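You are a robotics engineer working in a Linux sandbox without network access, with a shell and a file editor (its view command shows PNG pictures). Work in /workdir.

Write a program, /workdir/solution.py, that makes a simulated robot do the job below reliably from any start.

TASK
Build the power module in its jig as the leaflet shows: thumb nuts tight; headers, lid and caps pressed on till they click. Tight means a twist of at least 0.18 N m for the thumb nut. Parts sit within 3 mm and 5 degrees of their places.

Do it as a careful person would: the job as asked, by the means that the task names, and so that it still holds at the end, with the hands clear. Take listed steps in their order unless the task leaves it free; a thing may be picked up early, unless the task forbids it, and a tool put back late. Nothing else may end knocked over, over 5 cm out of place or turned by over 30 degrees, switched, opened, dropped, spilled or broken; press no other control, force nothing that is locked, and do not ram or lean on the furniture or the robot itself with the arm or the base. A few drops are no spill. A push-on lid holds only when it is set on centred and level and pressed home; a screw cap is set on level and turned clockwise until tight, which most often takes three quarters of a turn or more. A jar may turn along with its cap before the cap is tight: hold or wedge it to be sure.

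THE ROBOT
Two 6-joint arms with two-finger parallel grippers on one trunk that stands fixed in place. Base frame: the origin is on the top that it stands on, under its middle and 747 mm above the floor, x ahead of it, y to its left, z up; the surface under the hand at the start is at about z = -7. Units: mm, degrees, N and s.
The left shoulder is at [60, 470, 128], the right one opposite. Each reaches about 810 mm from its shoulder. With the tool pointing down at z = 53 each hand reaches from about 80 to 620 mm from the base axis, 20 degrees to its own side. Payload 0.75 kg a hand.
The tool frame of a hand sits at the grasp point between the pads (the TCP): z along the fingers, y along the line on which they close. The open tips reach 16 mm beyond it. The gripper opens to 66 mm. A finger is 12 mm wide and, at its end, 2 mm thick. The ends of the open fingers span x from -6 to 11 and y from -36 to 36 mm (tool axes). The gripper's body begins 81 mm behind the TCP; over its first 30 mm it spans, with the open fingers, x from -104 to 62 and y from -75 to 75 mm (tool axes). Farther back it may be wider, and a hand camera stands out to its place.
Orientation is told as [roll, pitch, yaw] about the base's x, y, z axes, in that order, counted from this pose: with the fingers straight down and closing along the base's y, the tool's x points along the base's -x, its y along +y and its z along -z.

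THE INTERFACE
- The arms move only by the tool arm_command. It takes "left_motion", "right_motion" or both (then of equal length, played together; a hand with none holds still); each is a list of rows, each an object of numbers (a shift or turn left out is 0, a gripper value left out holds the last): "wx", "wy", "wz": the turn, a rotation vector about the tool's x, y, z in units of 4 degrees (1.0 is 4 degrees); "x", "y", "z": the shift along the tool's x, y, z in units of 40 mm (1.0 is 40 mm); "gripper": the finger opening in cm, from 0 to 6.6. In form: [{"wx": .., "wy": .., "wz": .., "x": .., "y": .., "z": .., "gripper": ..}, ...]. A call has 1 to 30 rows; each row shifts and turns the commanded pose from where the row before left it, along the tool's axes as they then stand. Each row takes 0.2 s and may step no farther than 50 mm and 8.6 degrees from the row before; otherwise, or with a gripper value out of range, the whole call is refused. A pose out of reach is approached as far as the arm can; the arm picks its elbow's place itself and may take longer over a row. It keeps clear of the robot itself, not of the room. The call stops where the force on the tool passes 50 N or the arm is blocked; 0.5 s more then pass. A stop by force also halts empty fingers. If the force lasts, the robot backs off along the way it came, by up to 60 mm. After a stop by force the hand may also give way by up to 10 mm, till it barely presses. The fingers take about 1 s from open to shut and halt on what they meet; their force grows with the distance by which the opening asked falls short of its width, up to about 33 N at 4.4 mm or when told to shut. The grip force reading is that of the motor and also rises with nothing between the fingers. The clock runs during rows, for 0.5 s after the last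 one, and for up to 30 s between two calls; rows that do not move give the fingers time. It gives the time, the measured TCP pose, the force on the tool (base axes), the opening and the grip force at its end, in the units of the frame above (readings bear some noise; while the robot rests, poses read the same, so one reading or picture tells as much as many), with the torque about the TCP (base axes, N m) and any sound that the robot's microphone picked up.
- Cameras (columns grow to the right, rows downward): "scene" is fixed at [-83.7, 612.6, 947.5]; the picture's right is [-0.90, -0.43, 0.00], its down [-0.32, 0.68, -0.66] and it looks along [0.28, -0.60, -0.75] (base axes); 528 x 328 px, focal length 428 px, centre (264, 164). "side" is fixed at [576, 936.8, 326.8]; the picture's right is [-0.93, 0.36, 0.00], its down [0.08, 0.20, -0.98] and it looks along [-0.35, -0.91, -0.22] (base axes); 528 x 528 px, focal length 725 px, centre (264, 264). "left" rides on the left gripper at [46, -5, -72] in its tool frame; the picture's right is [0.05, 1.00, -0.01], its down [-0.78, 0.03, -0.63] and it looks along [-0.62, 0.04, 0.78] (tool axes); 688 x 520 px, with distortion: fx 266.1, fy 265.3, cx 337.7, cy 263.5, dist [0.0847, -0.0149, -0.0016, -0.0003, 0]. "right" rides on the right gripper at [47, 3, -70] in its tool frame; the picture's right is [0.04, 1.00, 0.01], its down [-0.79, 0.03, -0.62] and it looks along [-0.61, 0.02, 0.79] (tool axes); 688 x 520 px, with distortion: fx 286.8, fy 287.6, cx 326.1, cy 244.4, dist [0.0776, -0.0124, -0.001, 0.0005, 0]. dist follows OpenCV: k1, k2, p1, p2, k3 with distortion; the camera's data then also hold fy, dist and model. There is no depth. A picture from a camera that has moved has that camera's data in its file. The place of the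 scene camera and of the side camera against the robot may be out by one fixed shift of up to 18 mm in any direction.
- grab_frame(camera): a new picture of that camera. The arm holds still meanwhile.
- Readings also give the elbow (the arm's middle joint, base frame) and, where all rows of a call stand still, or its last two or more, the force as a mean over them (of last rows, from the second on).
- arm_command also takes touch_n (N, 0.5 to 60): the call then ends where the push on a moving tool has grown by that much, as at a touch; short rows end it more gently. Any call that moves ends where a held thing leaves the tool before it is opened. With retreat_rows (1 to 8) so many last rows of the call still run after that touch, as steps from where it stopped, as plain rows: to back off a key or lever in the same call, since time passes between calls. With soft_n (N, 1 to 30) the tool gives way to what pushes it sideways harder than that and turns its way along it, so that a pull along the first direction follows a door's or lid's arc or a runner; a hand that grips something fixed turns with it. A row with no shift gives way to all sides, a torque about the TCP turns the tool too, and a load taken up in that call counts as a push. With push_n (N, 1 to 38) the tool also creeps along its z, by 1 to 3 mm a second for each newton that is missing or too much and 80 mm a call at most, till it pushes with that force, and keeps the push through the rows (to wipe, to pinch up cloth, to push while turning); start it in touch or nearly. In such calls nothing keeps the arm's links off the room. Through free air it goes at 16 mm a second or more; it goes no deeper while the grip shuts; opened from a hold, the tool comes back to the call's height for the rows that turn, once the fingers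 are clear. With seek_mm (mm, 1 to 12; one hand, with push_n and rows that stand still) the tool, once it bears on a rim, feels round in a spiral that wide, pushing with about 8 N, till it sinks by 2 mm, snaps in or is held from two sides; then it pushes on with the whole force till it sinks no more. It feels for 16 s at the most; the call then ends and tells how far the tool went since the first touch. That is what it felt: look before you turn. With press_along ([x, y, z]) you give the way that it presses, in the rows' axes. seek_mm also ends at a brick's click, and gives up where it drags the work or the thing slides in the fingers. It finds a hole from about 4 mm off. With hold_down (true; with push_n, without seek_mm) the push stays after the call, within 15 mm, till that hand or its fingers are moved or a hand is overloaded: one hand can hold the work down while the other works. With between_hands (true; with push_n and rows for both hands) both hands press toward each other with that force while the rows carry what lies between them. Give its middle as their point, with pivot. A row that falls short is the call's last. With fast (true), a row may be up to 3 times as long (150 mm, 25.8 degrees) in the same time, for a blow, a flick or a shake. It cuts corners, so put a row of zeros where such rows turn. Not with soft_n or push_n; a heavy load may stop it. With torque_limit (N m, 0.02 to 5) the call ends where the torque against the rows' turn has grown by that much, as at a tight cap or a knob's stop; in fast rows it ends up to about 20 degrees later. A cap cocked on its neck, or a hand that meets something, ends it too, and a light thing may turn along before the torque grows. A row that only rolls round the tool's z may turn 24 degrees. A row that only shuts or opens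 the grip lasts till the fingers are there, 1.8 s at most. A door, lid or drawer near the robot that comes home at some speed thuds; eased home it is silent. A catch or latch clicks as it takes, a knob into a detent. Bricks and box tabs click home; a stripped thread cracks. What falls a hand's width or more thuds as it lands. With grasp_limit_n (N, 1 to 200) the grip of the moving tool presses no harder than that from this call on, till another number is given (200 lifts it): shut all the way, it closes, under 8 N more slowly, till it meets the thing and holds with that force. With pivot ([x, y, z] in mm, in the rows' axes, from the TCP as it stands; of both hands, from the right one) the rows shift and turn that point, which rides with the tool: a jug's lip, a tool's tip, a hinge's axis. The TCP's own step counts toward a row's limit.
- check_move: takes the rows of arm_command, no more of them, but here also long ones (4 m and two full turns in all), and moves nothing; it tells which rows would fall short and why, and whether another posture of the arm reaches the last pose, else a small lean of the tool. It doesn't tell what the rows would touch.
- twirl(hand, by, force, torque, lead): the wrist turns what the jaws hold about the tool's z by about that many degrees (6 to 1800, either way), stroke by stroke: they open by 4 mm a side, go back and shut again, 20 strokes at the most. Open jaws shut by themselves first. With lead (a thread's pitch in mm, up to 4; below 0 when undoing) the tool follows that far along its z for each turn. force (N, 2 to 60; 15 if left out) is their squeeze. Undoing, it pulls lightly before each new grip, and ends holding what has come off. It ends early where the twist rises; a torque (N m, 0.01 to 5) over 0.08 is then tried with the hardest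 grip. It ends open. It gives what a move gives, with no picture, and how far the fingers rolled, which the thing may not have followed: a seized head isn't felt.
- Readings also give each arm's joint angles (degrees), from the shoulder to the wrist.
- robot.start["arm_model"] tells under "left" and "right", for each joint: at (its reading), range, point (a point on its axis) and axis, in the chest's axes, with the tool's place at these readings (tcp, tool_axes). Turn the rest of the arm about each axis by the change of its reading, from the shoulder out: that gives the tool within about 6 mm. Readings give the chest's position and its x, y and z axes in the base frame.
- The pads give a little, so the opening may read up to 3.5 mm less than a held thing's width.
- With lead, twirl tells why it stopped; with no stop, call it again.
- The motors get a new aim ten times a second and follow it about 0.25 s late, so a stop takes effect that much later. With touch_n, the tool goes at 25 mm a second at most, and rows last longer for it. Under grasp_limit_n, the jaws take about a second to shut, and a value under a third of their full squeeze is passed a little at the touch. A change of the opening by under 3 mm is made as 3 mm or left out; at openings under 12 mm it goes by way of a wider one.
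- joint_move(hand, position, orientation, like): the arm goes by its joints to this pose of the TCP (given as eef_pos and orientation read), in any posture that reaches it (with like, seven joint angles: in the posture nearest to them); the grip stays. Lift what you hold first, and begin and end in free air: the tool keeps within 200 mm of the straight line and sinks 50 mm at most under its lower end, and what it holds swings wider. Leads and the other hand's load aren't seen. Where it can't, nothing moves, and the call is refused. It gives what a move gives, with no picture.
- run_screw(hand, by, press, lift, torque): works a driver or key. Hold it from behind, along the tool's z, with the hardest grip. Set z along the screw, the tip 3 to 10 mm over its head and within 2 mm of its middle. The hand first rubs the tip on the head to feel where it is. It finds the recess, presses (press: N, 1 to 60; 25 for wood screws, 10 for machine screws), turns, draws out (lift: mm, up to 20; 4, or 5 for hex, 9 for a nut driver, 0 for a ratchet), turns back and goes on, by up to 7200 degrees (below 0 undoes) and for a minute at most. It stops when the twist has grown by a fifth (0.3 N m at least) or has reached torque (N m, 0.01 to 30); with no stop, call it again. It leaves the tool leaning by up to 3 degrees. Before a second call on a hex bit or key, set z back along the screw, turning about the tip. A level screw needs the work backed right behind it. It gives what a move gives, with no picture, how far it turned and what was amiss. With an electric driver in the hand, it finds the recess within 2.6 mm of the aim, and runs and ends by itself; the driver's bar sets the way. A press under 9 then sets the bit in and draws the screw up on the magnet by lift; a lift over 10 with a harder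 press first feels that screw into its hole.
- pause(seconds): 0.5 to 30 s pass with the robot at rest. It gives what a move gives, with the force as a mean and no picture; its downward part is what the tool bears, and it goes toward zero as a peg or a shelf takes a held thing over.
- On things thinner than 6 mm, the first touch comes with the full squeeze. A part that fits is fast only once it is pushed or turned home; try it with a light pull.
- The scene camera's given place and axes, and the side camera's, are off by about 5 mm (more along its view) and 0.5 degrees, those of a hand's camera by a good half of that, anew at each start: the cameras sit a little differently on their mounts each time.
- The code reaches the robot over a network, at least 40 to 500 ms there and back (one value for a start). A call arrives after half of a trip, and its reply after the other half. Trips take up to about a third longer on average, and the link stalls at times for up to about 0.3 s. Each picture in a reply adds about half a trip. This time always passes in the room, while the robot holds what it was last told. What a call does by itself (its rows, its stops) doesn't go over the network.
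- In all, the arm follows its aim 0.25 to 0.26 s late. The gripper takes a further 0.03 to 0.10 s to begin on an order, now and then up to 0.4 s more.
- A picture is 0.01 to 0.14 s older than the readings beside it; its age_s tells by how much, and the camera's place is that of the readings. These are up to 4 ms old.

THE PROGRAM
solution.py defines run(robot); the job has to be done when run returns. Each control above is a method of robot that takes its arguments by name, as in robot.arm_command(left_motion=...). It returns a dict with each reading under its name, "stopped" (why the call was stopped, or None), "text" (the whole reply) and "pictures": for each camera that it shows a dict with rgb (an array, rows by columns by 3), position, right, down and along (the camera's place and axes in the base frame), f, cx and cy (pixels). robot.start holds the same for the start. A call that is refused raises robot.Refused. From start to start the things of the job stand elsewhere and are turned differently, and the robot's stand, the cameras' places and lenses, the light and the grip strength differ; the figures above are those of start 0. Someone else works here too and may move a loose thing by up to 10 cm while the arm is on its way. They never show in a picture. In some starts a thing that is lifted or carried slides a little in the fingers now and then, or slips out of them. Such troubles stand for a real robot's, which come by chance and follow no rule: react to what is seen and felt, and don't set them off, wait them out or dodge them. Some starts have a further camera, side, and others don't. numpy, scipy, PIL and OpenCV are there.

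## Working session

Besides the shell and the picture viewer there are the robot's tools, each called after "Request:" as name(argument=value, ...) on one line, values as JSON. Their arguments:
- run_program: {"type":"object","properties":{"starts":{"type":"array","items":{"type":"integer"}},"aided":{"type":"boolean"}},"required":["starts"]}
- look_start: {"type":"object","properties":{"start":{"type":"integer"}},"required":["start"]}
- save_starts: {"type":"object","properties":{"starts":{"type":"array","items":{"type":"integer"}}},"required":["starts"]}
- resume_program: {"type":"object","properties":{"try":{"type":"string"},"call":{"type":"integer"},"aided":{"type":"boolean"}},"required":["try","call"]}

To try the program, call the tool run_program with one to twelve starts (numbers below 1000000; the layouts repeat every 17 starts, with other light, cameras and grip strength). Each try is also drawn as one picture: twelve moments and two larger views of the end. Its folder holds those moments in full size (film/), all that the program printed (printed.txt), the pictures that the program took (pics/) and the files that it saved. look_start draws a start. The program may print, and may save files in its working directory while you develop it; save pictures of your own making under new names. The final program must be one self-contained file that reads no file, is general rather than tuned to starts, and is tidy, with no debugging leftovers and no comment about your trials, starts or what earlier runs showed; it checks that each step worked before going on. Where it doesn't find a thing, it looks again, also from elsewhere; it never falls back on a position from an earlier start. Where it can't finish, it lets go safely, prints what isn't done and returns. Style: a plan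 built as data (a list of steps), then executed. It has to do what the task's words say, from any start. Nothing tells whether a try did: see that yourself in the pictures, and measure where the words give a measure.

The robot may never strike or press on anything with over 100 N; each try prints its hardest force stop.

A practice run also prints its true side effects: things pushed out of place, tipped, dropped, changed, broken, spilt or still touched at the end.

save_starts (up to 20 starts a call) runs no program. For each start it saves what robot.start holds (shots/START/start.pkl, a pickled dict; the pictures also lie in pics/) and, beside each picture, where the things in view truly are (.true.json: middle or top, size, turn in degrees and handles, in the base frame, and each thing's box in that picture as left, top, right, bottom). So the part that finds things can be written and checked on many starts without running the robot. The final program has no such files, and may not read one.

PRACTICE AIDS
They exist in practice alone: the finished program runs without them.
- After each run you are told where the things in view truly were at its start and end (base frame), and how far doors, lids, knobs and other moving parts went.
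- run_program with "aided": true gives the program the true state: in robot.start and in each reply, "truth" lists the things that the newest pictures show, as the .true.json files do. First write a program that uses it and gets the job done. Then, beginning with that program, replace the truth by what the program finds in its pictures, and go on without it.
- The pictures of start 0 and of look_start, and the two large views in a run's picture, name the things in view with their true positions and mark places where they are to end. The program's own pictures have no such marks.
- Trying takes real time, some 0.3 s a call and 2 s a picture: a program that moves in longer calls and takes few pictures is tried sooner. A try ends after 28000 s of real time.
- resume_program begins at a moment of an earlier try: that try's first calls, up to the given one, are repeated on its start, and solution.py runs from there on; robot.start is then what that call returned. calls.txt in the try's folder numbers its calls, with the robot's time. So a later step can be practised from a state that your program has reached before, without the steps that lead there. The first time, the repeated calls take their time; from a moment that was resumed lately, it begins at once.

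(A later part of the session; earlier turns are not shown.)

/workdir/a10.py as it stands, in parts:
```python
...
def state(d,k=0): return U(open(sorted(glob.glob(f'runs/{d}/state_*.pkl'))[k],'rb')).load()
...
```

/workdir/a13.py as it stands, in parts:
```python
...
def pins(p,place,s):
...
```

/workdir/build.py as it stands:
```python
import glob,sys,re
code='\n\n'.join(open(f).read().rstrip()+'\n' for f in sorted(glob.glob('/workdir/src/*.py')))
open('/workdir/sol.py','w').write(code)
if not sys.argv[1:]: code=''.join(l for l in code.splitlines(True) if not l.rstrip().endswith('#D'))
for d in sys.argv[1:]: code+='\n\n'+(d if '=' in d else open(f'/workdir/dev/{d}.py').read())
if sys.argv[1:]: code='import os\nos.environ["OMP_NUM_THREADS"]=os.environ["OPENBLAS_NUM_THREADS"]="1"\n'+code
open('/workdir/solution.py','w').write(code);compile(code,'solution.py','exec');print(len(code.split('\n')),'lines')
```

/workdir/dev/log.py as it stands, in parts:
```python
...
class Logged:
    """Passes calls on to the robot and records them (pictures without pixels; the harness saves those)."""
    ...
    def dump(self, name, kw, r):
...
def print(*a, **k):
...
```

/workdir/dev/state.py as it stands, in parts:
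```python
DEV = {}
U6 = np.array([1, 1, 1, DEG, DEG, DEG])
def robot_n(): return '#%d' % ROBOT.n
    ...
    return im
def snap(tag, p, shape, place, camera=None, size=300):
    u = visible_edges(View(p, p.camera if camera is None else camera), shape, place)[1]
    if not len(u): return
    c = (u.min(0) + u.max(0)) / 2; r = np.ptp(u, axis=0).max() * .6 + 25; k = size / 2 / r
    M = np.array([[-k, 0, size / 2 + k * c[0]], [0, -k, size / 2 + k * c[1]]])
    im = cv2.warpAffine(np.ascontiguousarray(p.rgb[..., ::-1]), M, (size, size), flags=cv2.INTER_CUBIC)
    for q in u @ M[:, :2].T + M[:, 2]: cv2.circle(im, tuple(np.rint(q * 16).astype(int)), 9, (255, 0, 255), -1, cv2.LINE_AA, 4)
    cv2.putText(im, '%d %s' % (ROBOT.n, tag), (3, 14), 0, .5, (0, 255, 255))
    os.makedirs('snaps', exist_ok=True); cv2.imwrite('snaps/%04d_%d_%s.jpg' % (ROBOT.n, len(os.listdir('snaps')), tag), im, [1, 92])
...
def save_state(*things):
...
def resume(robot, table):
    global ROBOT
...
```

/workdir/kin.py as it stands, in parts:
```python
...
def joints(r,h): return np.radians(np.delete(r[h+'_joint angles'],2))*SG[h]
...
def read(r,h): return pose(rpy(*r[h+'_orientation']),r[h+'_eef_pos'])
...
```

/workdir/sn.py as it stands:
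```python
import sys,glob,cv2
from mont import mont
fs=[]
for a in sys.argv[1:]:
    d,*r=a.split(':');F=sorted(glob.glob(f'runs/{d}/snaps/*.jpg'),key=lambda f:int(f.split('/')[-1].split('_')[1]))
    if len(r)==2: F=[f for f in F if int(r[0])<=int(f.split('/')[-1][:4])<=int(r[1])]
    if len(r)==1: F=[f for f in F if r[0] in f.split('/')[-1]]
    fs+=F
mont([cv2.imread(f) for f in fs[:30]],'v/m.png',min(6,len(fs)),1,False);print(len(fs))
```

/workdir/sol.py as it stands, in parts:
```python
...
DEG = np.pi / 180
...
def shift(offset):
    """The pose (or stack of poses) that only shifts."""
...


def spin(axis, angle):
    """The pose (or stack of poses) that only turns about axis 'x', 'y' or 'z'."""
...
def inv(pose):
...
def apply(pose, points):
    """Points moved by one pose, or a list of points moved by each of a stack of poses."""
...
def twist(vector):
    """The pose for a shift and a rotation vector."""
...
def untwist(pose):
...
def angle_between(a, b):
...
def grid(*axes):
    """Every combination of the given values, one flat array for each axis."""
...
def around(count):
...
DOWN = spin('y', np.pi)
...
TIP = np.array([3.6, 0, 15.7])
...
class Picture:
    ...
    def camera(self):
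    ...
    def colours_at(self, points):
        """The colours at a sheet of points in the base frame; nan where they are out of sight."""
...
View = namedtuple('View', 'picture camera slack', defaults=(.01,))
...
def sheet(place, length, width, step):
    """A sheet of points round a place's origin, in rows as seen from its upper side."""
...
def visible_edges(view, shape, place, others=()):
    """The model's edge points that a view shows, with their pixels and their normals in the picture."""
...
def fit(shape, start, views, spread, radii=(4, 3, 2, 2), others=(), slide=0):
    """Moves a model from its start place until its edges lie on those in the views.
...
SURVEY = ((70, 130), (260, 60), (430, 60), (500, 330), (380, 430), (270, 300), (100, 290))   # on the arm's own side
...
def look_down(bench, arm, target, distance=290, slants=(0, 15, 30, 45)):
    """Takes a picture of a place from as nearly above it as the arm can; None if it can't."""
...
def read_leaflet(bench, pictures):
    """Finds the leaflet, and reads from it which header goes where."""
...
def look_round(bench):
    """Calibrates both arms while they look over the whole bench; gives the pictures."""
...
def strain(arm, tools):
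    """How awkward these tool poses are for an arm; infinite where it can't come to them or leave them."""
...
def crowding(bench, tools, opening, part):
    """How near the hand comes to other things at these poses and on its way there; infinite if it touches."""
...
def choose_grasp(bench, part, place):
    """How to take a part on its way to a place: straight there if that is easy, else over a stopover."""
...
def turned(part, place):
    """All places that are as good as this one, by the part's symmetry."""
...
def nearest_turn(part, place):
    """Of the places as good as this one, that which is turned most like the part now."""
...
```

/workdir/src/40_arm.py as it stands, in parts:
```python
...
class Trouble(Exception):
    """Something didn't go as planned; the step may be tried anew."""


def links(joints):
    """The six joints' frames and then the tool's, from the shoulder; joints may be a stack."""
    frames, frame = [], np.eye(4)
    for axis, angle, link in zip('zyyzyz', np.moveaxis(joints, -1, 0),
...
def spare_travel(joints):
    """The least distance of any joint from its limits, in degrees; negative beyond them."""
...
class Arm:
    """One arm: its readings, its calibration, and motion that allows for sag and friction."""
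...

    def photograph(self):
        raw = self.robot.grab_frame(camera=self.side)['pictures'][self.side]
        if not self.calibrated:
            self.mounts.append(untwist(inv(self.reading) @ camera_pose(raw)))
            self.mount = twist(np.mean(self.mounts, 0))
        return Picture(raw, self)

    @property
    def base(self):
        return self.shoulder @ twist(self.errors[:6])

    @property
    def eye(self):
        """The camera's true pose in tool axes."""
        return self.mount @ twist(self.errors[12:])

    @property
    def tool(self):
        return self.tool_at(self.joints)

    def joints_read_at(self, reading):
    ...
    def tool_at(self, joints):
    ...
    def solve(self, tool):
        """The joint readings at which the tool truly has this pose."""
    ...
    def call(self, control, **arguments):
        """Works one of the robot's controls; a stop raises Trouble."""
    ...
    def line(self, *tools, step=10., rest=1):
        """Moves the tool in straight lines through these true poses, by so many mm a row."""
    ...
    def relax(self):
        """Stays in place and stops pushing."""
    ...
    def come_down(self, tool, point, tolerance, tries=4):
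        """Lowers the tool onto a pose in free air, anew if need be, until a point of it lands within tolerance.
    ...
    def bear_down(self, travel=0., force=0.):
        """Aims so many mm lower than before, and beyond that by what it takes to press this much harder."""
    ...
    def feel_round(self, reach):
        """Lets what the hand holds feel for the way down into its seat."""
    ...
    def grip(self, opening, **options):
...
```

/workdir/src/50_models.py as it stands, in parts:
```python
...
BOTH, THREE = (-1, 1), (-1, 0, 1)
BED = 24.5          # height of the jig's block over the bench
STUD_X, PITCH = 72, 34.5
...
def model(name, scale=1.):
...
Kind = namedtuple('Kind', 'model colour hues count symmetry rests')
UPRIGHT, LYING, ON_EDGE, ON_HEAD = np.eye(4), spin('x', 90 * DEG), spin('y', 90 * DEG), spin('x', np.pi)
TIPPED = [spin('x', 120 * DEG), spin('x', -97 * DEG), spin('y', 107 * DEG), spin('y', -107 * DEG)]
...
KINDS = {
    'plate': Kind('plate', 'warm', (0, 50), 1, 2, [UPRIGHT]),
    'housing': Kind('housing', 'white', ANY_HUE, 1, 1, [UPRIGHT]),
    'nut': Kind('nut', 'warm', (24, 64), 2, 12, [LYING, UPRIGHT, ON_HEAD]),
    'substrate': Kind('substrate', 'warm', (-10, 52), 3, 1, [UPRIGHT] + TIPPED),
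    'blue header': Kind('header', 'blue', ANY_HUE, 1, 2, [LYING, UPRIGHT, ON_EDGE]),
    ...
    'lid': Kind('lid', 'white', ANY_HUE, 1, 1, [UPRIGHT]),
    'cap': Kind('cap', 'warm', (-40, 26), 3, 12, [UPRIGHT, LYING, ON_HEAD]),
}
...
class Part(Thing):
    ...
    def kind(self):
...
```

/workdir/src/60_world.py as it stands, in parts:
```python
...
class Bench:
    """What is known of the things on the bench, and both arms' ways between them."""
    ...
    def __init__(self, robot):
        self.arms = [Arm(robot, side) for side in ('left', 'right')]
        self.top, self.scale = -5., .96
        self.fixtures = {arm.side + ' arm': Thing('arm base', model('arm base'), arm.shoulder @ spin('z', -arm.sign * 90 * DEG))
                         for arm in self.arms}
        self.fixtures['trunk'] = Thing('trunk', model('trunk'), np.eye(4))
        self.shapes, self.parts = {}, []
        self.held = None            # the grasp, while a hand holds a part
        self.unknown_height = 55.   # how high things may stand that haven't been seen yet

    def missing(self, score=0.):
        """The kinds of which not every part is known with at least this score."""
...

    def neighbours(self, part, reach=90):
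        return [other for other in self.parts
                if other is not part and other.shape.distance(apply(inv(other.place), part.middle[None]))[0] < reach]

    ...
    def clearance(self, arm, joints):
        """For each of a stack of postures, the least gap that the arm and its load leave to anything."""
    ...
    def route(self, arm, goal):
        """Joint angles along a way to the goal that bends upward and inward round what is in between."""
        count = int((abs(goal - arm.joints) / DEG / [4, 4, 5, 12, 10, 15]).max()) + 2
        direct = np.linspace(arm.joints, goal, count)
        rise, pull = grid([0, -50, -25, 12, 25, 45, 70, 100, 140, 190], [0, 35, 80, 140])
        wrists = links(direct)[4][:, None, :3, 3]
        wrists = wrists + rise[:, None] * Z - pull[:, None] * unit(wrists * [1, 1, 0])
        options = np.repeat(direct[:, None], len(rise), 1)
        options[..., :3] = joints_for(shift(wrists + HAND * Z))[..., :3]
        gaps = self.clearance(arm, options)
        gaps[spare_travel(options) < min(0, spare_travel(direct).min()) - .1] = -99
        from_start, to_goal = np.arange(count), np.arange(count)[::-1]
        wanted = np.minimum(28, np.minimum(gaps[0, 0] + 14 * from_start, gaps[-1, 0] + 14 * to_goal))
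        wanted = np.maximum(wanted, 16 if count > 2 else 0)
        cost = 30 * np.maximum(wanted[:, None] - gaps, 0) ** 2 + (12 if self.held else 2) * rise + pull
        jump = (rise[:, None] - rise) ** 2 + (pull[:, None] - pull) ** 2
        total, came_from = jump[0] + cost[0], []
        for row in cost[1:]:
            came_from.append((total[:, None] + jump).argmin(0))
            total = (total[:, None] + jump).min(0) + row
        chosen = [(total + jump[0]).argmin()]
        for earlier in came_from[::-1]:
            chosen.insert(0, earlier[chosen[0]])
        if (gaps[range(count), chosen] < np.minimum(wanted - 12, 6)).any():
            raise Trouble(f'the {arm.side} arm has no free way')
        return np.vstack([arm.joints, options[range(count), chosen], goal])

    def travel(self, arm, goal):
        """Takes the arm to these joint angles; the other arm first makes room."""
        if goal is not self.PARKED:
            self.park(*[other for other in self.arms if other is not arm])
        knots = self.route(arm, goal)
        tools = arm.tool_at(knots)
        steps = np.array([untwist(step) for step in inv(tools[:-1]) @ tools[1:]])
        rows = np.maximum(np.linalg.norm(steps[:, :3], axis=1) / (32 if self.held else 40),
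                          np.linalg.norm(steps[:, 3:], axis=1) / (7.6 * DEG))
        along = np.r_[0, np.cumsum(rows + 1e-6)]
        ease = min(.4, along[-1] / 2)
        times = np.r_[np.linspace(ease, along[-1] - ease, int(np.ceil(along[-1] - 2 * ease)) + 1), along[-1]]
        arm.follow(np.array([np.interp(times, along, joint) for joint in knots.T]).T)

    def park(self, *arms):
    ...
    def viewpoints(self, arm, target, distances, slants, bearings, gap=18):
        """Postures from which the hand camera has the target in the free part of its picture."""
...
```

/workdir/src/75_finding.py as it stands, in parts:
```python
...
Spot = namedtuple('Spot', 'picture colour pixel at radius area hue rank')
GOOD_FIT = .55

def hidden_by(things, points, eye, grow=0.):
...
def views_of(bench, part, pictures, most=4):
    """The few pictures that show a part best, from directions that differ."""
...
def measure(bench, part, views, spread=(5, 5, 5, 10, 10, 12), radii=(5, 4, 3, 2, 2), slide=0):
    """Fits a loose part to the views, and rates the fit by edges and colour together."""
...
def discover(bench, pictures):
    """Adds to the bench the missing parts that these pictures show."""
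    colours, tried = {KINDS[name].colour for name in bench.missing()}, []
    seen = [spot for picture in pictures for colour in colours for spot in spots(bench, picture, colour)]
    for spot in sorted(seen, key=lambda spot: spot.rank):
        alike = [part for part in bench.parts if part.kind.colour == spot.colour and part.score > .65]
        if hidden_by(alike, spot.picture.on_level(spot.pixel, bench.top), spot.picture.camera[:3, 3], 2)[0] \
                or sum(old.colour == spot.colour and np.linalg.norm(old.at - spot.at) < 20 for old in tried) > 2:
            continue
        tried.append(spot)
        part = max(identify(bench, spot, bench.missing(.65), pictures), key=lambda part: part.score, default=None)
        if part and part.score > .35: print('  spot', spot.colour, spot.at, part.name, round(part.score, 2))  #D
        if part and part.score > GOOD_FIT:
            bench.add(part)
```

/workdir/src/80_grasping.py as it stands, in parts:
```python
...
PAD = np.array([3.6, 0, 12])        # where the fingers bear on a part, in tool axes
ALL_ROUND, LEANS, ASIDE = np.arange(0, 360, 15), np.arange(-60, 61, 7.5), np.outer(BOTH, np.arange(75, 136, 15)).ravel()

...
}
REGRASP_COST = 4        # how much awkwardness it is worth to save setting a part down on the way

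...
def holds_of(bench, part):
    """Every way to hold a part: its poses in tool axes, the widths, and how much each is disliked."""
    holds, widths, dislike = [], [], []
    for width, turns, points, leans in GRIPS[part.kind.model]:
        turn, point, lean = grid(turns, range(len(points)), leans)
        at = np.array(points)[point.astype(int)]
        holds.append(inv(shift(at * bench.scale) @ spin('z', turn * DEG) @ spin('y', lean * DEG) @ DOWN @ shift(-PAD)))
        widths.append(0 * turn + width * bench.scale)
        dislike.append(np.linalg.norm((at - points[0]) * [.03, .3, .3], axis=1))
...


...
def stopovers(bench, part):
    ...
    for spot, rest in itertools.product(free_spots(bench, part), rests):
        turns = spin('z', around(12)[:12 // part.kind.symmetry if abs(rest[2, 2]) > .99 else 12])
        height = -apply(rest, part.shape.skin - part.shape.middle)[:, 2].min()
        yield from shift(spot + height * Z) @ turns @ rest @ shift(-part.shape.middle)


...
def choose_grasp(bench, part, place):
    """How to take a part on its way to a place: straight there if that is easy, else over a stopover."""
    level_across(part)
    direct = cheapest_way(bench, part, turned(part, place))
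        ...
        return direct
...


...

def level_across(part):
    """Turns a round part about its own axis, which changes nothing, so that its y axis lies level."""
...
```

```bash
cd /workdir; python3 - <<'E'
s=open('src/80_grasping.py').read()
i,j=s.index('ALL_ROUND, LEANS'),s.index('REGRASP_COST =')
s=s[:i]+'''ALL_ROUND, LEANS = np.arange(0, 360, 15), np.arange(-60, 61, 7.5)

# How a model may be taken: its width there, the points between the pads, and the hand's turns and leans
# from straight down when the model rests in the given way.
Grip = namedtuple('Grip', 'width points turns leans rest', defaults=(ALL_ROUND, LEANS, UPRIGHT))
GRIPS = {
    'plate': [Grip(53.8, [(x, 0, z) for x in (0, -8, 8) for z in (0, 2, 4.2)], (0, 180), LEANS[5:-5])],
    'housing': [Grip(54, [(x, 0, z) for x in (0, -17, 17) for z in (8, 12)], (0, 180), LEANS[5:-5])],
    'nut': [Grip(26.4, [(0, 0, 27.5)]), Grip(26.4, [(0, 0, 28.5)], (0, 180), LEANS[4:-4:2], ON_EDGE),
            Grip(34.4, [(0, 0, 17.2)], (90, 270), LEANS[4:-4:2], ON_EDGE)],
    'substrate': [Grip(11.8, [(0, 8, 26)]), Grip(11.8, [(0, 8, 22)], ALL_ROUND, (-120, -100, -80, 80, 100, 120))],
    'header': [Grip(18.1, [(0, y, 19) for y in (0, 1, 2, 3, 4)], (90, 270)), Grip(7.9, [(0, 0, 19)], (0, 180)),
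               Grip(18.1, [(0, y, z) for y in (1.5, 3) for z in (7, 13, 20)], (90, 270), LEANS[4:-4:2], LYING),
               Grip(26.1, [(x, y, 13) for y in (1.5, 3) for x in (-4, 0, 4)], (0, 180), LEANS[4:-4:2], LYING),
               Grip(7.9, [(2, 0, 13)], (0, 180), LEANS[4:-4:2], ON_EDGE)],
    'lid': [Grip(41.5, [(x, 0, z) for x in (-17.25, 17.25) for z in (11.5, 13.5)], (0, 180), LEANS[5:-5])],
    'cap': [Grip(18.9, [(0, 0, 7), (0, 0, 9)]), Grip(18.9, [(0, 0, 6.5)], (0, 180), LEANS[2:-2:2], ON_EDGE),
            Grip(18.9, [(0, 0, 6.5)], ALL_ROUND, (-45, 45), ON_HEAD)],
}
'''+s[j:]
i,j=s.index('    for width, turns, points'),s.index('        widths.append')
s=s[:i]+'''    for width, points, turns, leans, rest in GRIPS[part.kind.model]:
        turn, point, lean = grid(turns, range(len(points)), leans)
        at = np.array(points)[point.astype(int)]
        hand = spin('z', turn * DEG) @ spin('y', lean * DEG) @ DOWN @ shift(-PAD)
        holds.append(inv(shift(at * bench.scale) @ inv(rest) @ hand))
'''+s[j:]
i=s.index('def level_across')
s=s[:i]+'''def turn_to_rest(part):
    """Turns a part by its symmetry, which changes nothing, so that it is most like one of its rests."""
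    if part.kind.symmetry > 2:
        part.place = part.place @ spin('z', np.arctan2(part.place[2, 1], part.place[2, 0]))
    elif part.kind.symmetry == 2 and part.place[2, :2].sum() < 0:
        part.place = part.place @ spin('z', np.pi)
'''
s=s.replace('level_across(part)','turn_to_rest(part)')
s=s.replace("        turns = spin('z', around(12)[:12 // part.kind.symmetry if abs(rest[2, 2]) > .99 else 12])\n","").replace("@ turns @ rest","@ spin('z', around(12)) @ rest")
open('src/80_grasping.py','w').write(s)
s=open('src/50_models.py').read()
s=s.replace("spin('y', 90 * DEG), spin('x', np.pi)","spin('y', -90 * DEG), spin('x', np.pi)").replace("2, 12, [LYING, UPRIGHT, ON_HEAD]","2, 12, [ON_EDGE, UPRIGHT, ON_HEAD]").replace("3, 12, [UPRIGHT, LYING, ON_HEAD]","3, 12, [UPRIGHT, ON_EDGE, ON_HEAD]")
open('src/50_models.py','w').write(s)
E
python3 build.py log state t2; python3 a7.py 0 1 2 4 5 9
```

```text
1615 lines
0 23.6s nut r8:47/45 | nut r10:0/0E r6:45/45 | blu r17:2/0L r12:45/45U r0:0/0 | gre r13:1/0L r8:45/45 | yel r17:31/60U r0:0/0
1 16.1s nut r7:46/45 | nut r10:1/0E r6:45/45 | blu r17:1/0L r12:45/45U r0:0/0 | gre r12:37/53U r0:0/0 | yel r12:44/45U r0:0/0
2 16.8s nut l8:29/60 | nut r7:38/53 | blu l20:37/15L l12:45/45U l0:0/0 | gre l13:0/0L l9:53/38 | yel r12:45/45U r0:0/0
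4 25.4s nut r11:1/0E r6:45/45 | nut r7:38/53 | blu r17:1/0L r12:45/45U r0:0/0 | gre r15:30/60U r0:0/0 | yel r13:30/60U r0:0/0
5 13.8s nut r7:45/45 | nut r8:40/53 | blu r12:37/53U r0:0/0 | gre r13:1/0L r8:53/38 | yel r14:11/15L r8:45/45
9 21.2s nut r10:33/60 | nut l7:37/53 | blu r13:44/45U r0:8/8 | gre r17:1/0L r12:45/45U r0:0/0 | yel r14:1/0L r9:53/38 | cap r7:43/45
```

```bash
cd /workdir; cat > src/82_looking.py <<'E'
# ---------------------------------------------------------------- looking closely, and searching

def nearest_arm(bench, point):
    return min(bench.arms, key=lambda arm: np.linalg.norm(arm.base[:3, 3] - point) - 60 * (arm is bench.busy))


def close_look(bench, arm, part, count=2):
    """Pictures of a part from near by, each from another side."""
    size, pictures = np.linalg.norm(part.shape.high - part.shape.low), []
    postures = bench.viewpoints(arm, part.middle, 110 + size * np.array([.5, 1.2, 1.2]) + [0, 0, 70], (0, 20, 40), around(8))
    sides = (arm.tool_at(postures) @ arm.eye)[:, :3, 3] - part.middle
    if arm.opening < 60:
        arm.grip(66)
    for _ in range(min(count, len(postures))):
        apart = np.min([0 * sides[:, 0] + .9] + [angle_between(sides, old.camera[:3, 3] - part.middle) for old in pictures], 0)
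        bench.travel(arm, postures[np.argmin(abs(postures - arm.joints).max(1) + np.linalg.norm(sides, axis=1) / 50 - 4 * apart)])
        pictures.append(arm.photograph())
    return pictures


def search(bench, name):
    """Looks for a loose part: first round where one was lost, then all over the bench."""
    lost = [(part.middle, distance) for part in bench.lost if part.name == name for distance in (200, 280)][-2:]
    survey = [(np.array([x, y * sign, 0]), distance) for distance in (220, 300) for sign in BOTH for x, y in SURVEY]
    for target, distance in lost + survey:
        target = np.r_[target[:2], bench.top]
        arm = nearest_arm(bench, target)
        arm.grip(66)
        pictures = [look_down(bench, arm, target, distance, slants) for slants in ((0, 15, 30), (25, 40))]
        discover(bench, list(filter(None, pictures)))
        if bench.loose(name):
            return
    raise GiveUp(f'no {name} was found')


def rest_on_floor(bench, part):
    """Takes out a small error in a loose part's height, by setting it on what lies under it."""
    skin = apply(part.place, part.shape.skin)
    lowest = skin[skin[:, 2] < skin[:, 2].min() + 1.5]
    floor = max(bench.floor(point, 0) for point in lowest[::1 + len(lowest) // 6])
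    gap = lowest[:, 2].mean() - floor
    if abs(gap) < 2:
        part.place = shift(-.7 * gap * Z) @ part.place


def pins_shown(picture, face, scale):
    """How clearly a header's end face shows its row of four pins."""
    colours = picture.colours_at(sheet(face, 14.4 * scale, 4.2 * scale, .18 * scale))
    colours = cv2.GaussianBlur(np.nan_to_num(colours), (1, 0), sigmaX=.1, sigmaY=2.5)
    colours -= cv2.blur(colours, (20, 1))
    ripple = np.linalg.norm((colours * np.exp(2j * np.pi * np.arange(colours.shape[1]) / 20)[:, None]).mean(1), axis=1)
    return (1.41 * ripple ** 2 / (np.linalg.norm(colours.std(1), axis=1) + .01)).max()


def check_ends(bench, arm, header):
    """Looks at a header's ends, and turns its model round if the pins are at the other one."""
    ends, signs = (header.place, header.flipped), [1.2, 1.2]
    postures = bench.viewpoints(arm, header.middle, (115, 135, 160), (0, 35, 50), around(16), 12)
    eyes = (arm.tool_at(postures) @ arm.eye)[:, :3, 3]
    others = [*bench.fixtures.values(), *bench.neighbours(header)]
    for index, end in enumerate(ends):
        face = end @ shift(header.shape.high * Z)
        askew = angle_between(eyes - face[:3, 3], face[:3, 2])
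        effort = np.linalg.norm(eyes - face[:3, 3], axis=1) / 40 + 4 * askew + .4 * abs(postures - arm.joints).max(1)
        choice = next((k for k in np.argsort(effort) if askew[k] < 62 * DEG and not hidden_by(others, face[None, :3, 3], eyes[k], 1)[0]), None)
        if choice is not None and max(signs) < 2:
            bench.travel(arm, postures[choice])
            picture = arm.photograph()
            seen = fit(header.shape, header.place, [View(picture, picture.camera)], (1, 1, .5, 1, 1, 2), (4, 3, 2)).place
            signs[index] = pins_shown(picture, seen @ inv(header.place) @ face, bench.scale)
            snap('end%.1f' % signs[index], picture, header.shape, seen)  #D
    print('  ends', signs)  #D
    header.place, header.ends_known = ends[np.argmax(signs)], max(signs) > 2


def inspect(bench, arm, part):
    """Measures a loose part from near by; gives the pictures."""
    if part.kind.model == 'header' and not part.ends_known:
        part.ends_known = True
        inspect(bench, arm, part)
        check_ends(bench, arm, part)
    pictures = close_look(bench, arm, part)
    views = views_of(bench, part, pictures)
    found = measure(bench, part, views, (3, 3, 2, 5, 5, 8), slide=10)
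    print('  inspect', part.name, robot_n(), round(found.score, 2), len(views), untwist(inv(part.place) @ found.place) / U6)  #D
    for view in views: snap('insp%.2f' % found.score, view.picture, part.shape, found.place)  #D
    if found.score < GOOD_FIT:
        bench.lose(part)
        discover(bench, pictures)
        raise Trouble(f'the {part.name} is not where it was')
    part.place, part.score = found.place, max(found.score, SURE_FIT)
    return pictures


def aligned_view(bench, picture):
    """The view of a picture, its camera shifted by what the jig and the housing on it tell."""
    view, information, pull = View(picture, picture.camera), np.eye(3), np.zeros(3)
    things = [bench.fixtures['jig']] + bench.neighbours(bench.fixtures['jig'], 130)
    for thing in things:
        if thing.name == 'jig' or thing.name == 'housing' and thing.seated:
            others = [other for other in things if other is not thing]
            found = fit(thing.shape, thing.place, [view], (1.5, 1.5, 1, .01, .01, .01), (4, 3, 2), others)
            print('    align', thing.name, round(found.score, 2), found.count, found.place[:3, 3] - thing.place[:3, 3])  #D
            if found.score > .6:
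                information = information + found.information[:3, :3] / 10
                pull += found.information[:3, :3] / 10 @ (thing.place - found.place)[:3, 3]
    return View(picture, shift(np.linalg.solve(information, pull)) @ view.camera, .2)


def look_at_seat(bench, arm, part, seat):
    """Measures a part on the jig; gives how far it is beside and over its seat, and how far it is turned."""
    views = [aligned_view(bench, picture) for picture in close_look(bench, arm, part)]
    starts = [part.place] + [shift(height * Z) @ nearest_turn(part, seat) for height in (0, 3, 6)]
    found = max((fit(part.shape, start, views, (2, 2, 4, 4, 4, 3), (6, 4, 3, 2, 2), bench.neighbours(part)) for start in starts),
                key=lambda found: found.score * found.count / (found.count + 10))
    part.place = found.place
    off = untwist(inv(nearest_turn(part, seat)) @ part.place)
    print('  seat', part.name, robot_n(), round(found.score, 2), found.count, off / U6)  #D
    for view in views: snap('seat%.2f' % found.score, view.picture, part.shape, found.place, view.camera, others=bench.neighbours(part))  #D
    if found.score < .42:
        bench.lose(part)
        raise Trouble(f'the {part.name} is not on its seat')
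    return np.linalg.norm(off[:2]), off[2], np.linalg.norm(off[3:]) / DEG
E
cat > src/85_handling.py <<'E'
# ---------------------------------------------------------------- taking a part and setting it down

WEIGHTS = {'plate': 2.7, 'housing': .5, 'nut': .6, 'lid': .5, 'substrate': .35}


def pick(bench, grasp, pictures):
    """Takes a part, after a last look at it from just before it."""
    arm, part = grasp.arm, grasp.part
    bench.travel(arm, arm.solve(part.place @ inv(grasp.hold) @ shift(-50 * Z)))
    picture = arm.photograph()
    still_there = measure(bench, part, [View(picture, picture.camera)], (2, 2, 1, 2, 2, 3), (5, 4, 3, 2))
    print('  last look', robot_n(), round(still_there.score, 2), untwist(inv(part.place) @ still_there.place) / U6)  #D
    snap('last%.2f' % still_there.score, picture, part.shape, still_there.place)  #D
    if still_there.score < .4:
        raise Trouble(f'the {part.name} seems to have been moved')
    part.place = measure(bench, part, views_of(bench, part, pictures + [picture]), (2, 2, 2, 3, 3, 4), (3, 2, 2)).place
    rest_on_floor(bench, part)
    arm.grip(grasp.width + 12)
    tool = part.place @ inv(grasp.hold)
    arm.line(shift(9 * Z) @ tool @ shift(-8 * Z), step=14, rest=0)
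    arm.come_down(tool, PAD, 1.2, 3)
    before = arm.tool  #D
    arm.grip(0, grasp_limit_n=200 if part.name == 'plate' else 25)
    print('  gripped', robot_n(), arm.opening, 'of', round(grasp.width, 1), arm.reply[arm.side + '_gripper_force'], untwist(inv(before) @ arm.tool) / U6)  #D
    if not -4.5 < arm.opening - grasp.width < 2:
        raise Trouble(f'the fingers missed the {part.name}')
    grasp.hold = shift(apply(inv(arm.tool) @ tool, PAD) * [1, 0, 1] - PAD) @ grasp.hold
    bench.held, arm.payload = grasp, WEIGHTS.get(part.name, 0.)
    arm.line(shift(40 * Z) @ arm.tool)


def measure_in_hand(bench, picture):
    """Finds how the held part sits in the fingers, where it may have slid."""
    grasp, part, view = bench.held, bench.held.part, View(picture, picture.arm.eye)
    found = fit(part.shape, grasp.hold, [view], (1.5, .5, 1.5, 1.5, 4, 1.5), (6, 4, 3, 2, 2))
    for angle in (0, -10, 10, -22, 22) if found.score < .75 else ():
        start = shift(PAD) @ spin('y', angle * DEG) @ shift(-PAD) @ grasp.hold
        slid = fit(part.shape, start, [view], (4, .7, 4, 3, 8, 3), (8, 6, 4, 3, 2, 2), slide=24)
        found = slid if slid.score > found.score + .08 else found
    print('  in hand', robot_n(), round(found.score, 2), found.count, apply(found.place, part.shape.middle) - apply(grasp.hold, part.shape.middle), untwist(found.place @ inv(grasp.hold))[3:] / DEG)  #D
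    snap('hand%.2f' % found.score, picture, part.shape, found.place, picture.arm.eye)  #D
    if found.score < .4:
        raise Trouble(f'the {part.name} does not sit in the fingers as it should')
    grasp.hold = found.place
    part.place = grasp.arm.tool @ grasp.hold


def carry(bench, place):
    arm = bench.held.arm
    bench.travel(arm, arm.solve(place @ inv(bench.held.hold)))


def release(bench):
    grasp, arm = bench.held, bench.held.arm
    grasp.part.place, bench.held, arm.payload = arm.tool @ grasp.hold, None, 0.
    arm.relax()
    arm.grip(grasp.width + 8)
    arm.line(arm.tool @ shift(-45 * Z))


def set_down(bench, place):
    """Sets the held part down on the bench."""
    arm = bench.held.arm
    carry(bench, shift(30 * Z) @ place)
    with contextlib.suppress(Trouble):
        measure_in_hand(bench, arm.photograph())
    arm.come_down(shift(2.5 * Z) @ place @ inv(bench.held.hold), PAD, 1.5, 2)
    arm.bear_down((arm.tool @ bench.held.hold - place)[2, 3] + 2)
    print('  set down', robot_n(), untwist(inv(place) @ arm.tool @ bench.held.hold) / U6)  #D
    release(bench)


def sight_seat(bench, seat):
    """Where the held part has to go, in the arm's own reckoning, from one picture of both."""
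    picture = bench.held.arm.photograph()
    measure_in_hand(bench, picture)
    return nearest_turn(bench.held.part, picture.camera @ inv(aligned_view(bench, picture).camera) @ seat)


def insert(bench, seat, entry, let_go):
    """Lowers the held part into its seat, which it meets at height entry, down to height let_go."""
    grasp, arm = bench.held, bench.held.arm

    def height():
        print('    at', robot_n(), untwist(inv(aim) @ arm.tool @ grasp.hold) / U6, arm.reply[arm.side + '_wrist_force'])  #D
        return (arm.tool @ grasp.hold - aim)[2, 3]

    carry(bench, shift((entry - let_go + 20) * Z) @ grasp.target)
    for _ in range(3):
        aim = sight_seat(bench, seat)
        arm.come_down(shift((entry + 2) * Z) @ aim @ inv(grasp.hold), grasp.hold[:3, 3], .5)
        aim, stalls = sight_seat(bench, seat), 0
        if np.linalg.norm((grasp.part.place - aim)[:2, 3]) > 1.3:
            continue
        left = height()
        while left > let_go + 1.3 and stalls < 4:
            travel = min(left - let_go + 2, 7)
            arm.bear_down(travel)
            before, left = left, height()
            if left > let_go + 1.3 and before - left < travel - 3:
                arm.feel_round(3)
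                aim, stalls = sight_seat(bench, seat), stalls + 1
                before, left = left, height()
                stalls += 2 * (before - left < 1)
        if left <= let_go + 1.3 or DEV.get('lax') and left < entry - 2.5:
            return
        arm.line(shift((entry + 12 - left) * Z) @ arm.tool, step=5)
    raise Trouble(f'the {grasp.part.name} does not go into its seat')


def stand_over(bench, part, point, tip, opening, turns):
    """Brings a hand, pointing straight down, to where its tip is at a point over a seated part."""
    tools = shift(point) @ spin('z', turns + np.arctan2(part.place[1, 0], part.place[0, 0])) @ DOWN @ shift(-tip)
    costs = [strain(arm, tools) + abs(np.nan_to_num(arm.solve(tools)[:, 5])) / 3 + (arm is not bench.busy) for arm in bench.arms]
    costs = np.array(costs) + np.minimum(crowding(bench, tools, opening, part), 50)
    arm, turn = divmod(costs.argmin(), len(turns))
    arm, tool = bench.arms[arm], tools[turn]
    bench.travel(arm, arm.solve(shift(40 * Z) @ tool))
    arm.grip(opening, grasp_limit_n=200)
    arm.line(shift(15 * Z) @ tool, rest=0)
    arm.come_down(tool, tip, .9, 3)
    return arm


def recover(bench):
    """After a mishap: puts back what the hand still holds, and takes the hand up clear."""
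    grasp, arm = bench.held, bench.busy
    arm.relax()
    if grasp and arm.opening > 3:
        arm.line(shift(35 * Z) @ arm.tool, step=5)
        set_down(bench, grasp.origin)
    elif grasp:
        grasp.part.place, bench.held, arm.payload = arm.tool @ grasp.hold, None, 0.
        bench.lose(grasp.part)
    if bench.clearance(arm, arm.joints[None])[0] < 25:
        arm.grip(arm.opening + 10)
        arm.line(shift(15 * Z) @ arm.tool @ shift(-30 * Z))
E
cat > src/90_steps.py <<'E'
# ---------------------------------------------------------------- the plan and its steps

# A step: what is done, to which part, and its seat on the jig's block at nominal size.
Step = namedtuple('Step', 'action name seat')

# How high over its seat a model first meets it, and how high over it the fingers let go.
ENTRIES = {'plate': (20.5, 0), 'housing': (16.5, 0), 'nut': (10.5, 2), 'substrate': (16, 0),
           'header': (8, 3), 'lid': (28.7, 12), 'cap': (12.7, 4)}


def seat_of(bench, step):
    """The step's seat in the base frame; what goes into the housing follows where that truly sits."""
    block = bench.fixtures['jig'].place @ shift(BED * bench.scale * Z)
    housing = [part.place for part in bench.parts if part.name == 'housing' and part.seated]
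    if housing and step.name not in ('plate', 'housing', 'nut'):
        block = block @ twist(untwist(inv(block) @ housing[0]) * [1, 1, 0, 0, 0, 1])
    return block @ shift(np.multiply(step.seat, bench.scale))


def part_on(bench, step):
    """The part that has been set on the step's seat, if any."""
    return next((part for part in bench.parts if part.seated and part.name == step.name
                 and np.linalg.norm((part.place - seat_of(bench, step))[:2, 3]) < 12), None)


def take(bench, name, target):
    """Gets a part of this kind into a hand, so held that it can be brought to the target."""
    if not bench.loose(name):
        search(bench, name)
    part = min(bench.loose(name), key=lambda part: np.linalg.norm(part.middle - target[:3, 3]))
    for _ in range(5):
        arm = nearest_arm(bench, part.middle)
        pictures = inspect(bench, arm, part)
        grasp = choose_grasp(bench, part, target)
        if not grasp:
            raise Trouble(f'there is no way to take the {name}')
        print('  grasp', grasp.arm.side, round(grasp.cost, 1), grasp.final, 'leans', [round(angle_between((p @ inv(grasp.hold))[:3, 2], -Z) / DEG) for p in (grasp.origin, grasp.target)], part.middle, grasp.target[:3, 3])  #D
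        pick(bench, grasp, pictures if grasp.arm is arm else inspect(bench, grasp.arm, part))
        if grasp.final:
            return grasp
        set_down(bench, grasp.target)
    raise Trouble(f'the {name} could not be turned the right way')


def set_in(bench, step):
    entry, let_go = np.multiply(ENTRIES[KINDS[step.name].model], bench.scale)
    seat = seat_of(bench, step)
    grasp = take(bench, step.name, shift(let_go * Z) @ seat)
    grasp.part.failures += 1
    insert(bench, seat, entry, let_go)
    release(bench)
    beside, over, turn = look_at_seat(bench, grasp.arm, grasp.part, seat)
    if (beside > 2.2 or over > let_go + 1.8 or turn > 4 + 2 * let_go) and not DEV.get('lax'):
        raise Trouble(f'the {step.name} does not sit right')
    grasp.part.seated = True


def tighten(bench, step):
    nut, seat = part_on(bench, step), seat_of(bench, step)
    head = np.r_[seat[:2, 3], nut.place[2, 3] + 27 * bench.scale]
    arm = stand_over(bench, nut, head, 10 * Z, 40, around(24))
    try:  #D
        arm.call('twirl', hand=arm.side, by=1500, force=15, torque=.28, lead=1)
    except Trouble as e: print(e)  #D
    print('RES twirl', arm.reply['text'], apply(arm.tool, 10 * Z) - head)  #D
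    arm.relax()
    arm.grip(40)
    arm.line(shift(40 * Z) @ arm.tool)
    look_at_seat(bench, arm, nut, seat)


def press_home(bench, step):
    part, seat = part_on(bench, step), seat_of(bench, step)
    opening, turns = (PITCH * bench.scale - 2, around(2) + np.pi / 2) if step.name == 'lid' else (0, around(12))
    top = apply(part.place, part.shape.high * Z)
    arm = stand_over(bench, part, top + 3 * Z, TIP, opening, turns)
    arm.bear_down(5)
    for _ in range(6):
        arm.bear_down(.5, 6)
        print('    press', robot_n(), apply(arm.tool, TIP) - top, arm.reply[arm.side + '_wrist_force'])  #D
        if 'click' in arm.reply['text']:
            break
    arm.relax()
    arm.line(shift(30 * Z) @ arm.tool)
    look_at_seat(bench, arm, part, seat)


def make_plan(headers):
    """The leaflet's steps, given its headers from left to right."""
    parts = [('plate', (0, 0, 0), None), ('housing', (0, 0, 4), None)]
    parts += [('nut', (k * STUD_X, 0, 10), tighten) for k in BOTH[::-1]]
    parts += [('substrate', (k * PITCH, 6.5, 4), None) for k in THREE]
    parts += [(name, (k * PITCH, -20.4, 12), press_home) for k, name in zip(THREE, headers)]
    parts += [('lid', (0, 6.3, 12), press_home)]
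    parts += [('cap', (k * PITCH, 14.5, 28), press_home) for k in THREE]
    return [Step(action, name, seat) for name, seat, fasten in parts for action in (set_in, fasten) if action]


def carry_out(bench, step):
    """Does a step, and after any trouble tries it anew."""
    for attempt in range(8):
        try:
            if attempt:
                recover(bench)
            if step.action is not set_in and not part_on(bench, step):
                set_in(bench, step)
            return step.action(bench, step)
        except Trouble as trouble:
            print(f'{step.name}: {trouble}')
            print('RES', robot_n(), step.action.__name__, step.name, str(trouble)[:110])  #D
            if attempt >= DEV.get('tries', 9): break  #D
    raise GiveUp(f'the {step.name} gave trouble time and again')
E
python3 - <<'E'
s=open('src/40_arm.py').read()
s=s.replace('''tried anew."""
''','''tried anew."""


class GiveUp(Exception):
    """The job can't be finished."""
''')
open('src/40_arm.py','w').write(s)
s=open('src/60_world.py').read()
s=s.replace("self.shapes, self.parts = {}, []\n","self.shapes, self.parts, self.lost = {}, [], []\n        self.busy = self.arms[0]    # the arm that has worked last; the other one is parked\n")
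s=s.replace('''    def neighbours(self''','''    def lose(self, part):
        """Forgets a part that isn't where it was thought to be."""
        self.parts.remove(part)
        self.lost.append(part)

    def loose(self, name):
        return [part for part in self.parts if part.name == name and not part.seated]

    def neighbours(self''')
s=s.replace("if other is not arm])\n","if other is not arm])\n            self.busy = arm\n")
s=s.replace('''round what is in between."""
''','''round what is in between."""
        if spare_travel(goal) < -5:
            raise Trouble(f'a pose is out of the {arm.side} arm\\'s reach')
''')
open('src/60_world.py','w').write(s)
s=open('src/50_models.py').read()
s+='''
    @property
    def flipped(self):
        """Its place with the ends changed."""
        return self.place @ shift(self.shape.high * Z) @ ON_HEAD
'''
open('src/50_models.py','w').write(s)
s=open('src/75_finding.py').read()
s=s.replace("GOOD_FIT = .55","WEAK_FIT, GOOD_FIT, SURE_FIT = .45, .52, .65").replace("part.score > .65","part.score >= SURE_FIT").replace("missing(.65)","missing(SURE_FIT)").replace("part.score > GOOD_FIT","part.score > WEAK_FIT")
open('src/75_finding.py','w').write(s)
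s=open('dev/state.py').read()
s=s.replace("camera=None, size=300):\n    u = visible_edges(View(p, p.camera if camera is None else camera), shape, place)[1]","camera=None, size=260, others=()):\n    u = visible_edges(View(p, p.camera if camera is None else camera), shape, place, others)[1]\n    with open('fits.pkl', 'ab') as f: pickle.dump((tag, getattr(p, 'n', 0), p.arm.side, place, p.camera if camera is None else camera, DEV.get('step')), f)")
s+='''
_photo = Arm.photograph
def _ph(self):
    p = _photo(self); p.n = ROBOT.n
    return p
Arm.photograph = _ph
'''
open('dev/state.py','w').write(s)
E
cat > dev/main.py <<'E'
def run(robot):
    global ROBOT
    start = int(os.getcwd().split('start')[-1].split('_')[0])
    if robot.start['clock'] > 5:
        bench, headers, *k = resume(robot, {start: FROM[start][:2]}); k = FROM[start][2] if len(FROM[start]) > 2 else k[0]
        if not hasattr(bench, 'lost'): bench.lost, bench.busy = [], max(bench.arms, key=lambda a: abs(a.joints - bench.PARKED).max())
        bench.shapes = {name: model(kind.model, bench.scale) for name, kind in KINDS.items()}
        for p in bench.parts: p.shape = bench.shapes[p.name]
    else:
        robot = ROBOT = Logged(robot); k = 0
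        bench = Bench(robot)
        pictures = look_round(bench); headers = read_leaflet(bench, pictures); discover(bench, pictures); del pictures
        bench.unknown_height = 0
        print('RES', [h[0] for h in headers], 'missing', bench.missing(GOOD_FIT), 'scale %.3f' % bench.scale)
    plan = make_plan(headers)
    try:
        for k in range(k, min(len(plan), DEV.get('until', 99))):
            step = plan[k]; DEV['step'] = step.name
            if step.name.split()[-1] in DEV.get('skip', ()): continue
            save_state(bench, headers, k); print('==', k, step.action.__name__, step.name, step.seat)
            carry_out(bench, step)
        save_state(bench, headers, k + 1)
        bench.park(*bench.arms)
        print('RES done', robot_n(), ROBOT.clock, 'cpu', round(time.process_time()))
    except GiveUp as e: print('RES gave up at', k, e)
    except Exception: print('RES crash', traceback.format_exc()[-900:])
E
sed -i 's/FROM={/FROM={/' build.py; python3 build.py log state main "FROM={5:('010',206,3)};DEV.update(lax=1,tries=1)"; python3 sn.py 010_start0:last
```

```text
1878 lines
2
```

Request:
resume_program(try="010_start5", call=206)

```text
start 5: the program ran to its end; ended at 1174 s after 504 calls; force stops 2, the hardest at 53 N; side effects: wj header1 is still touched; picture: runs/014_start5/film.png
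truly, at the start (base frame, mm): copper base plate middle [153.0, 259.0, 14.0], turned -79.0 degrees; module housing middle [266.0, 357.0, 12.0], turned 10.0 degrees; chip substrate middle [446.0, -242.0, 22.0], turned -97.0 degrees; chip substrate middle [213.0, -151.0, 16.0], turned -168.0 degrees; chip substrate middle [456.0, -385.0, 16.0], turned 132.0 degrees; thumb nut middle [311.0, -292.0, 17.0], turned 18.0 degrees; thumb nut middle [357.0, -449.0, 11.0], turned 97.0 degrees; blue signal header middle [182.0, -405.0, 2.0], turned 121.0 degrees; yellow signal header middle [500.0, -218.0, 7.0], turned 67.0 degrees; green signal header middle [221.0, -90.0, 2.0], turned 21.0 degrees; module lid middle [269.0, 125.0, 5.0], turned -165.0 degrees; terminal cap middle [365.0, -8.0, 5.0], turned 79.0 degrees; terminal cap middle [433.0, 38.0, 5.0], turned 34.0 degrees; terminal cap middle [426.0, -11.0, 5.0], turned 50.0 degrees; leaflet middle [588.0, 68.0, 131.0], turned -79.0 degrees
truly, at the end (base frame, mm): copper base plate middle [269.0, -14.0, 25.0], turned -75.0 degrees; module housing middle [269.0, -13.0, 34.0], turned -75.0 degrees; chip substrate middle [275.0, -12.0, 45.0], turned -75.0 degrees; chip substrate middle [267.0, 21.0, 45.0], turned -75.0 degrees; chip substrate middle [284.0, -45.0, 45.0], turned -75.0 degrees; thumb nut middle [251.0, 55.0, 54.0], turned 125.0 degrees; thumb nut middle [287.0, -82.0, 54.0], turned 126.0 degrees; blue signal header middle [241.0, 15.0, 47.0], turned 105.0 degrees; yellow signal header middle [249.0, -18.0, 47.0], turned 105.0 degrees; green signal header middle [258.0, -51.0, 47.0], turned 106.0 degrees; module lid middle [269.0, 125.0, 5.0], turned -165.0 degrees; terminal cap middle [365.0,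 -8.0, 5.0], turned 79.0 degrees; terminal cap middle [433.0, 38.0, 5.0], turned 34.0 degrees; terminal cap middle [426.0, -11.0, 5.0], turned 50.0 degrees; leaflet middle [588.0, 68.0, 131.0], turned -79.0 degrees
RES twirl clock: 409.6
left_eef_pos: [357.6, 472.8, 256.6]
left_orientation: [0.0, -4.3, 0.1]
left_wrist_force: [7.1, 0.7, 3.9]
left_mean force: [6.82, -0.2, 3.67]
left_moment: [-0.03, 0.0, -0.1]
left_grip_width: 65.9
left_gripper_force: 0.0
left_joint angles: [-0.5, -14.3, 0.0, 100.1, 0.0, 90.0, -0.5]
left_elbow: [43.9, 470.0, 432.9]
right_eef_pos: [283.4, -74.2, 54.6]
right_orientation: [0.7, 2.7, -18.3]
right_wrist_force: [2.6, 7.5, 4.1]
right_mean force: [2.43, 8.23, 4.15]
right_moment: [0.23, -0.19, 0.05]
right_grip_width: 32.6
right_gripper_force: 13.1
right_joint angles: [59.3, 24.7, 0.0, 89.2, 3.1, 66.0, 76.3]
right_elbow: [151.6, -316.0, 376.2]
chest position: [0.2, 0.1, 128.1]
chest axes: [[1.0, 0.0, 0.0], [0.0, 1.0, 0.0], [0.0, 0.0, 1.0]]
fingers rolled: 150.0
strokes: 2
stopped: the grip shut on nothing [ -2.66   7.69 -17.59]
RES twirl clock: 560.4
left_eef_pos: [252.1, 50.8, 75.1]
left_orientation: [-3.7, 0.4, 116.3]
left_wrist_force: [2.5, 1.8, 0.0]
left_moment: [-0.13, 0.0, 0.02]
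left_grip_width: 25.2
left_gripper_force: 12.6
left_joint angles: [67.0, 24.4, 0.0, 85.5, -3.9, 69.9, -175.4]
left_elbow: [130.2, 306.0, 377.0]
right_eef_pos: [357.6, -470.0, 256.2]
right_orientation: [0.1, -4.0, -0.1]
right_wrist_force: [6.3, 0.0, 3.4]
right_moment: [-0.02, 0.04, 0.06]
right_grip_width: 65.9
right_gripper_force: 0.1
right_joint angles: [-0.1, -14.1, 0.0, 99.9, 0.1, 90.2, 0.0]
right_elbow: [44.9, -470.0, 434.1]
chest position: [0.2, 0.1, 128.1]
chest axes: [[1.0, 0.0, 0.0], [0.0, 1.0, 0.0], [0.0, 0.0, 1.0]]
fingers rolled: 163.0
strokes: 5
stopped: the arm has no room for the strokes [ 0.09 -0.03 -0.51]
RES #284 set_in substrate the substrate is not where it was
RES #466 set_in blue header the blue header does not go into its seat
RES #695 press_home green header the right arm stopped: stopped in row 3 (right hand): the force on the tool passed its limit at 53 N (the read
RES #710 press_home green header the right arm stopped: stopped in row 3 (right hand): the force on the tool passed its limit at 51 N (the read
RES gave up at 14 the green header gave trouble time and again
```

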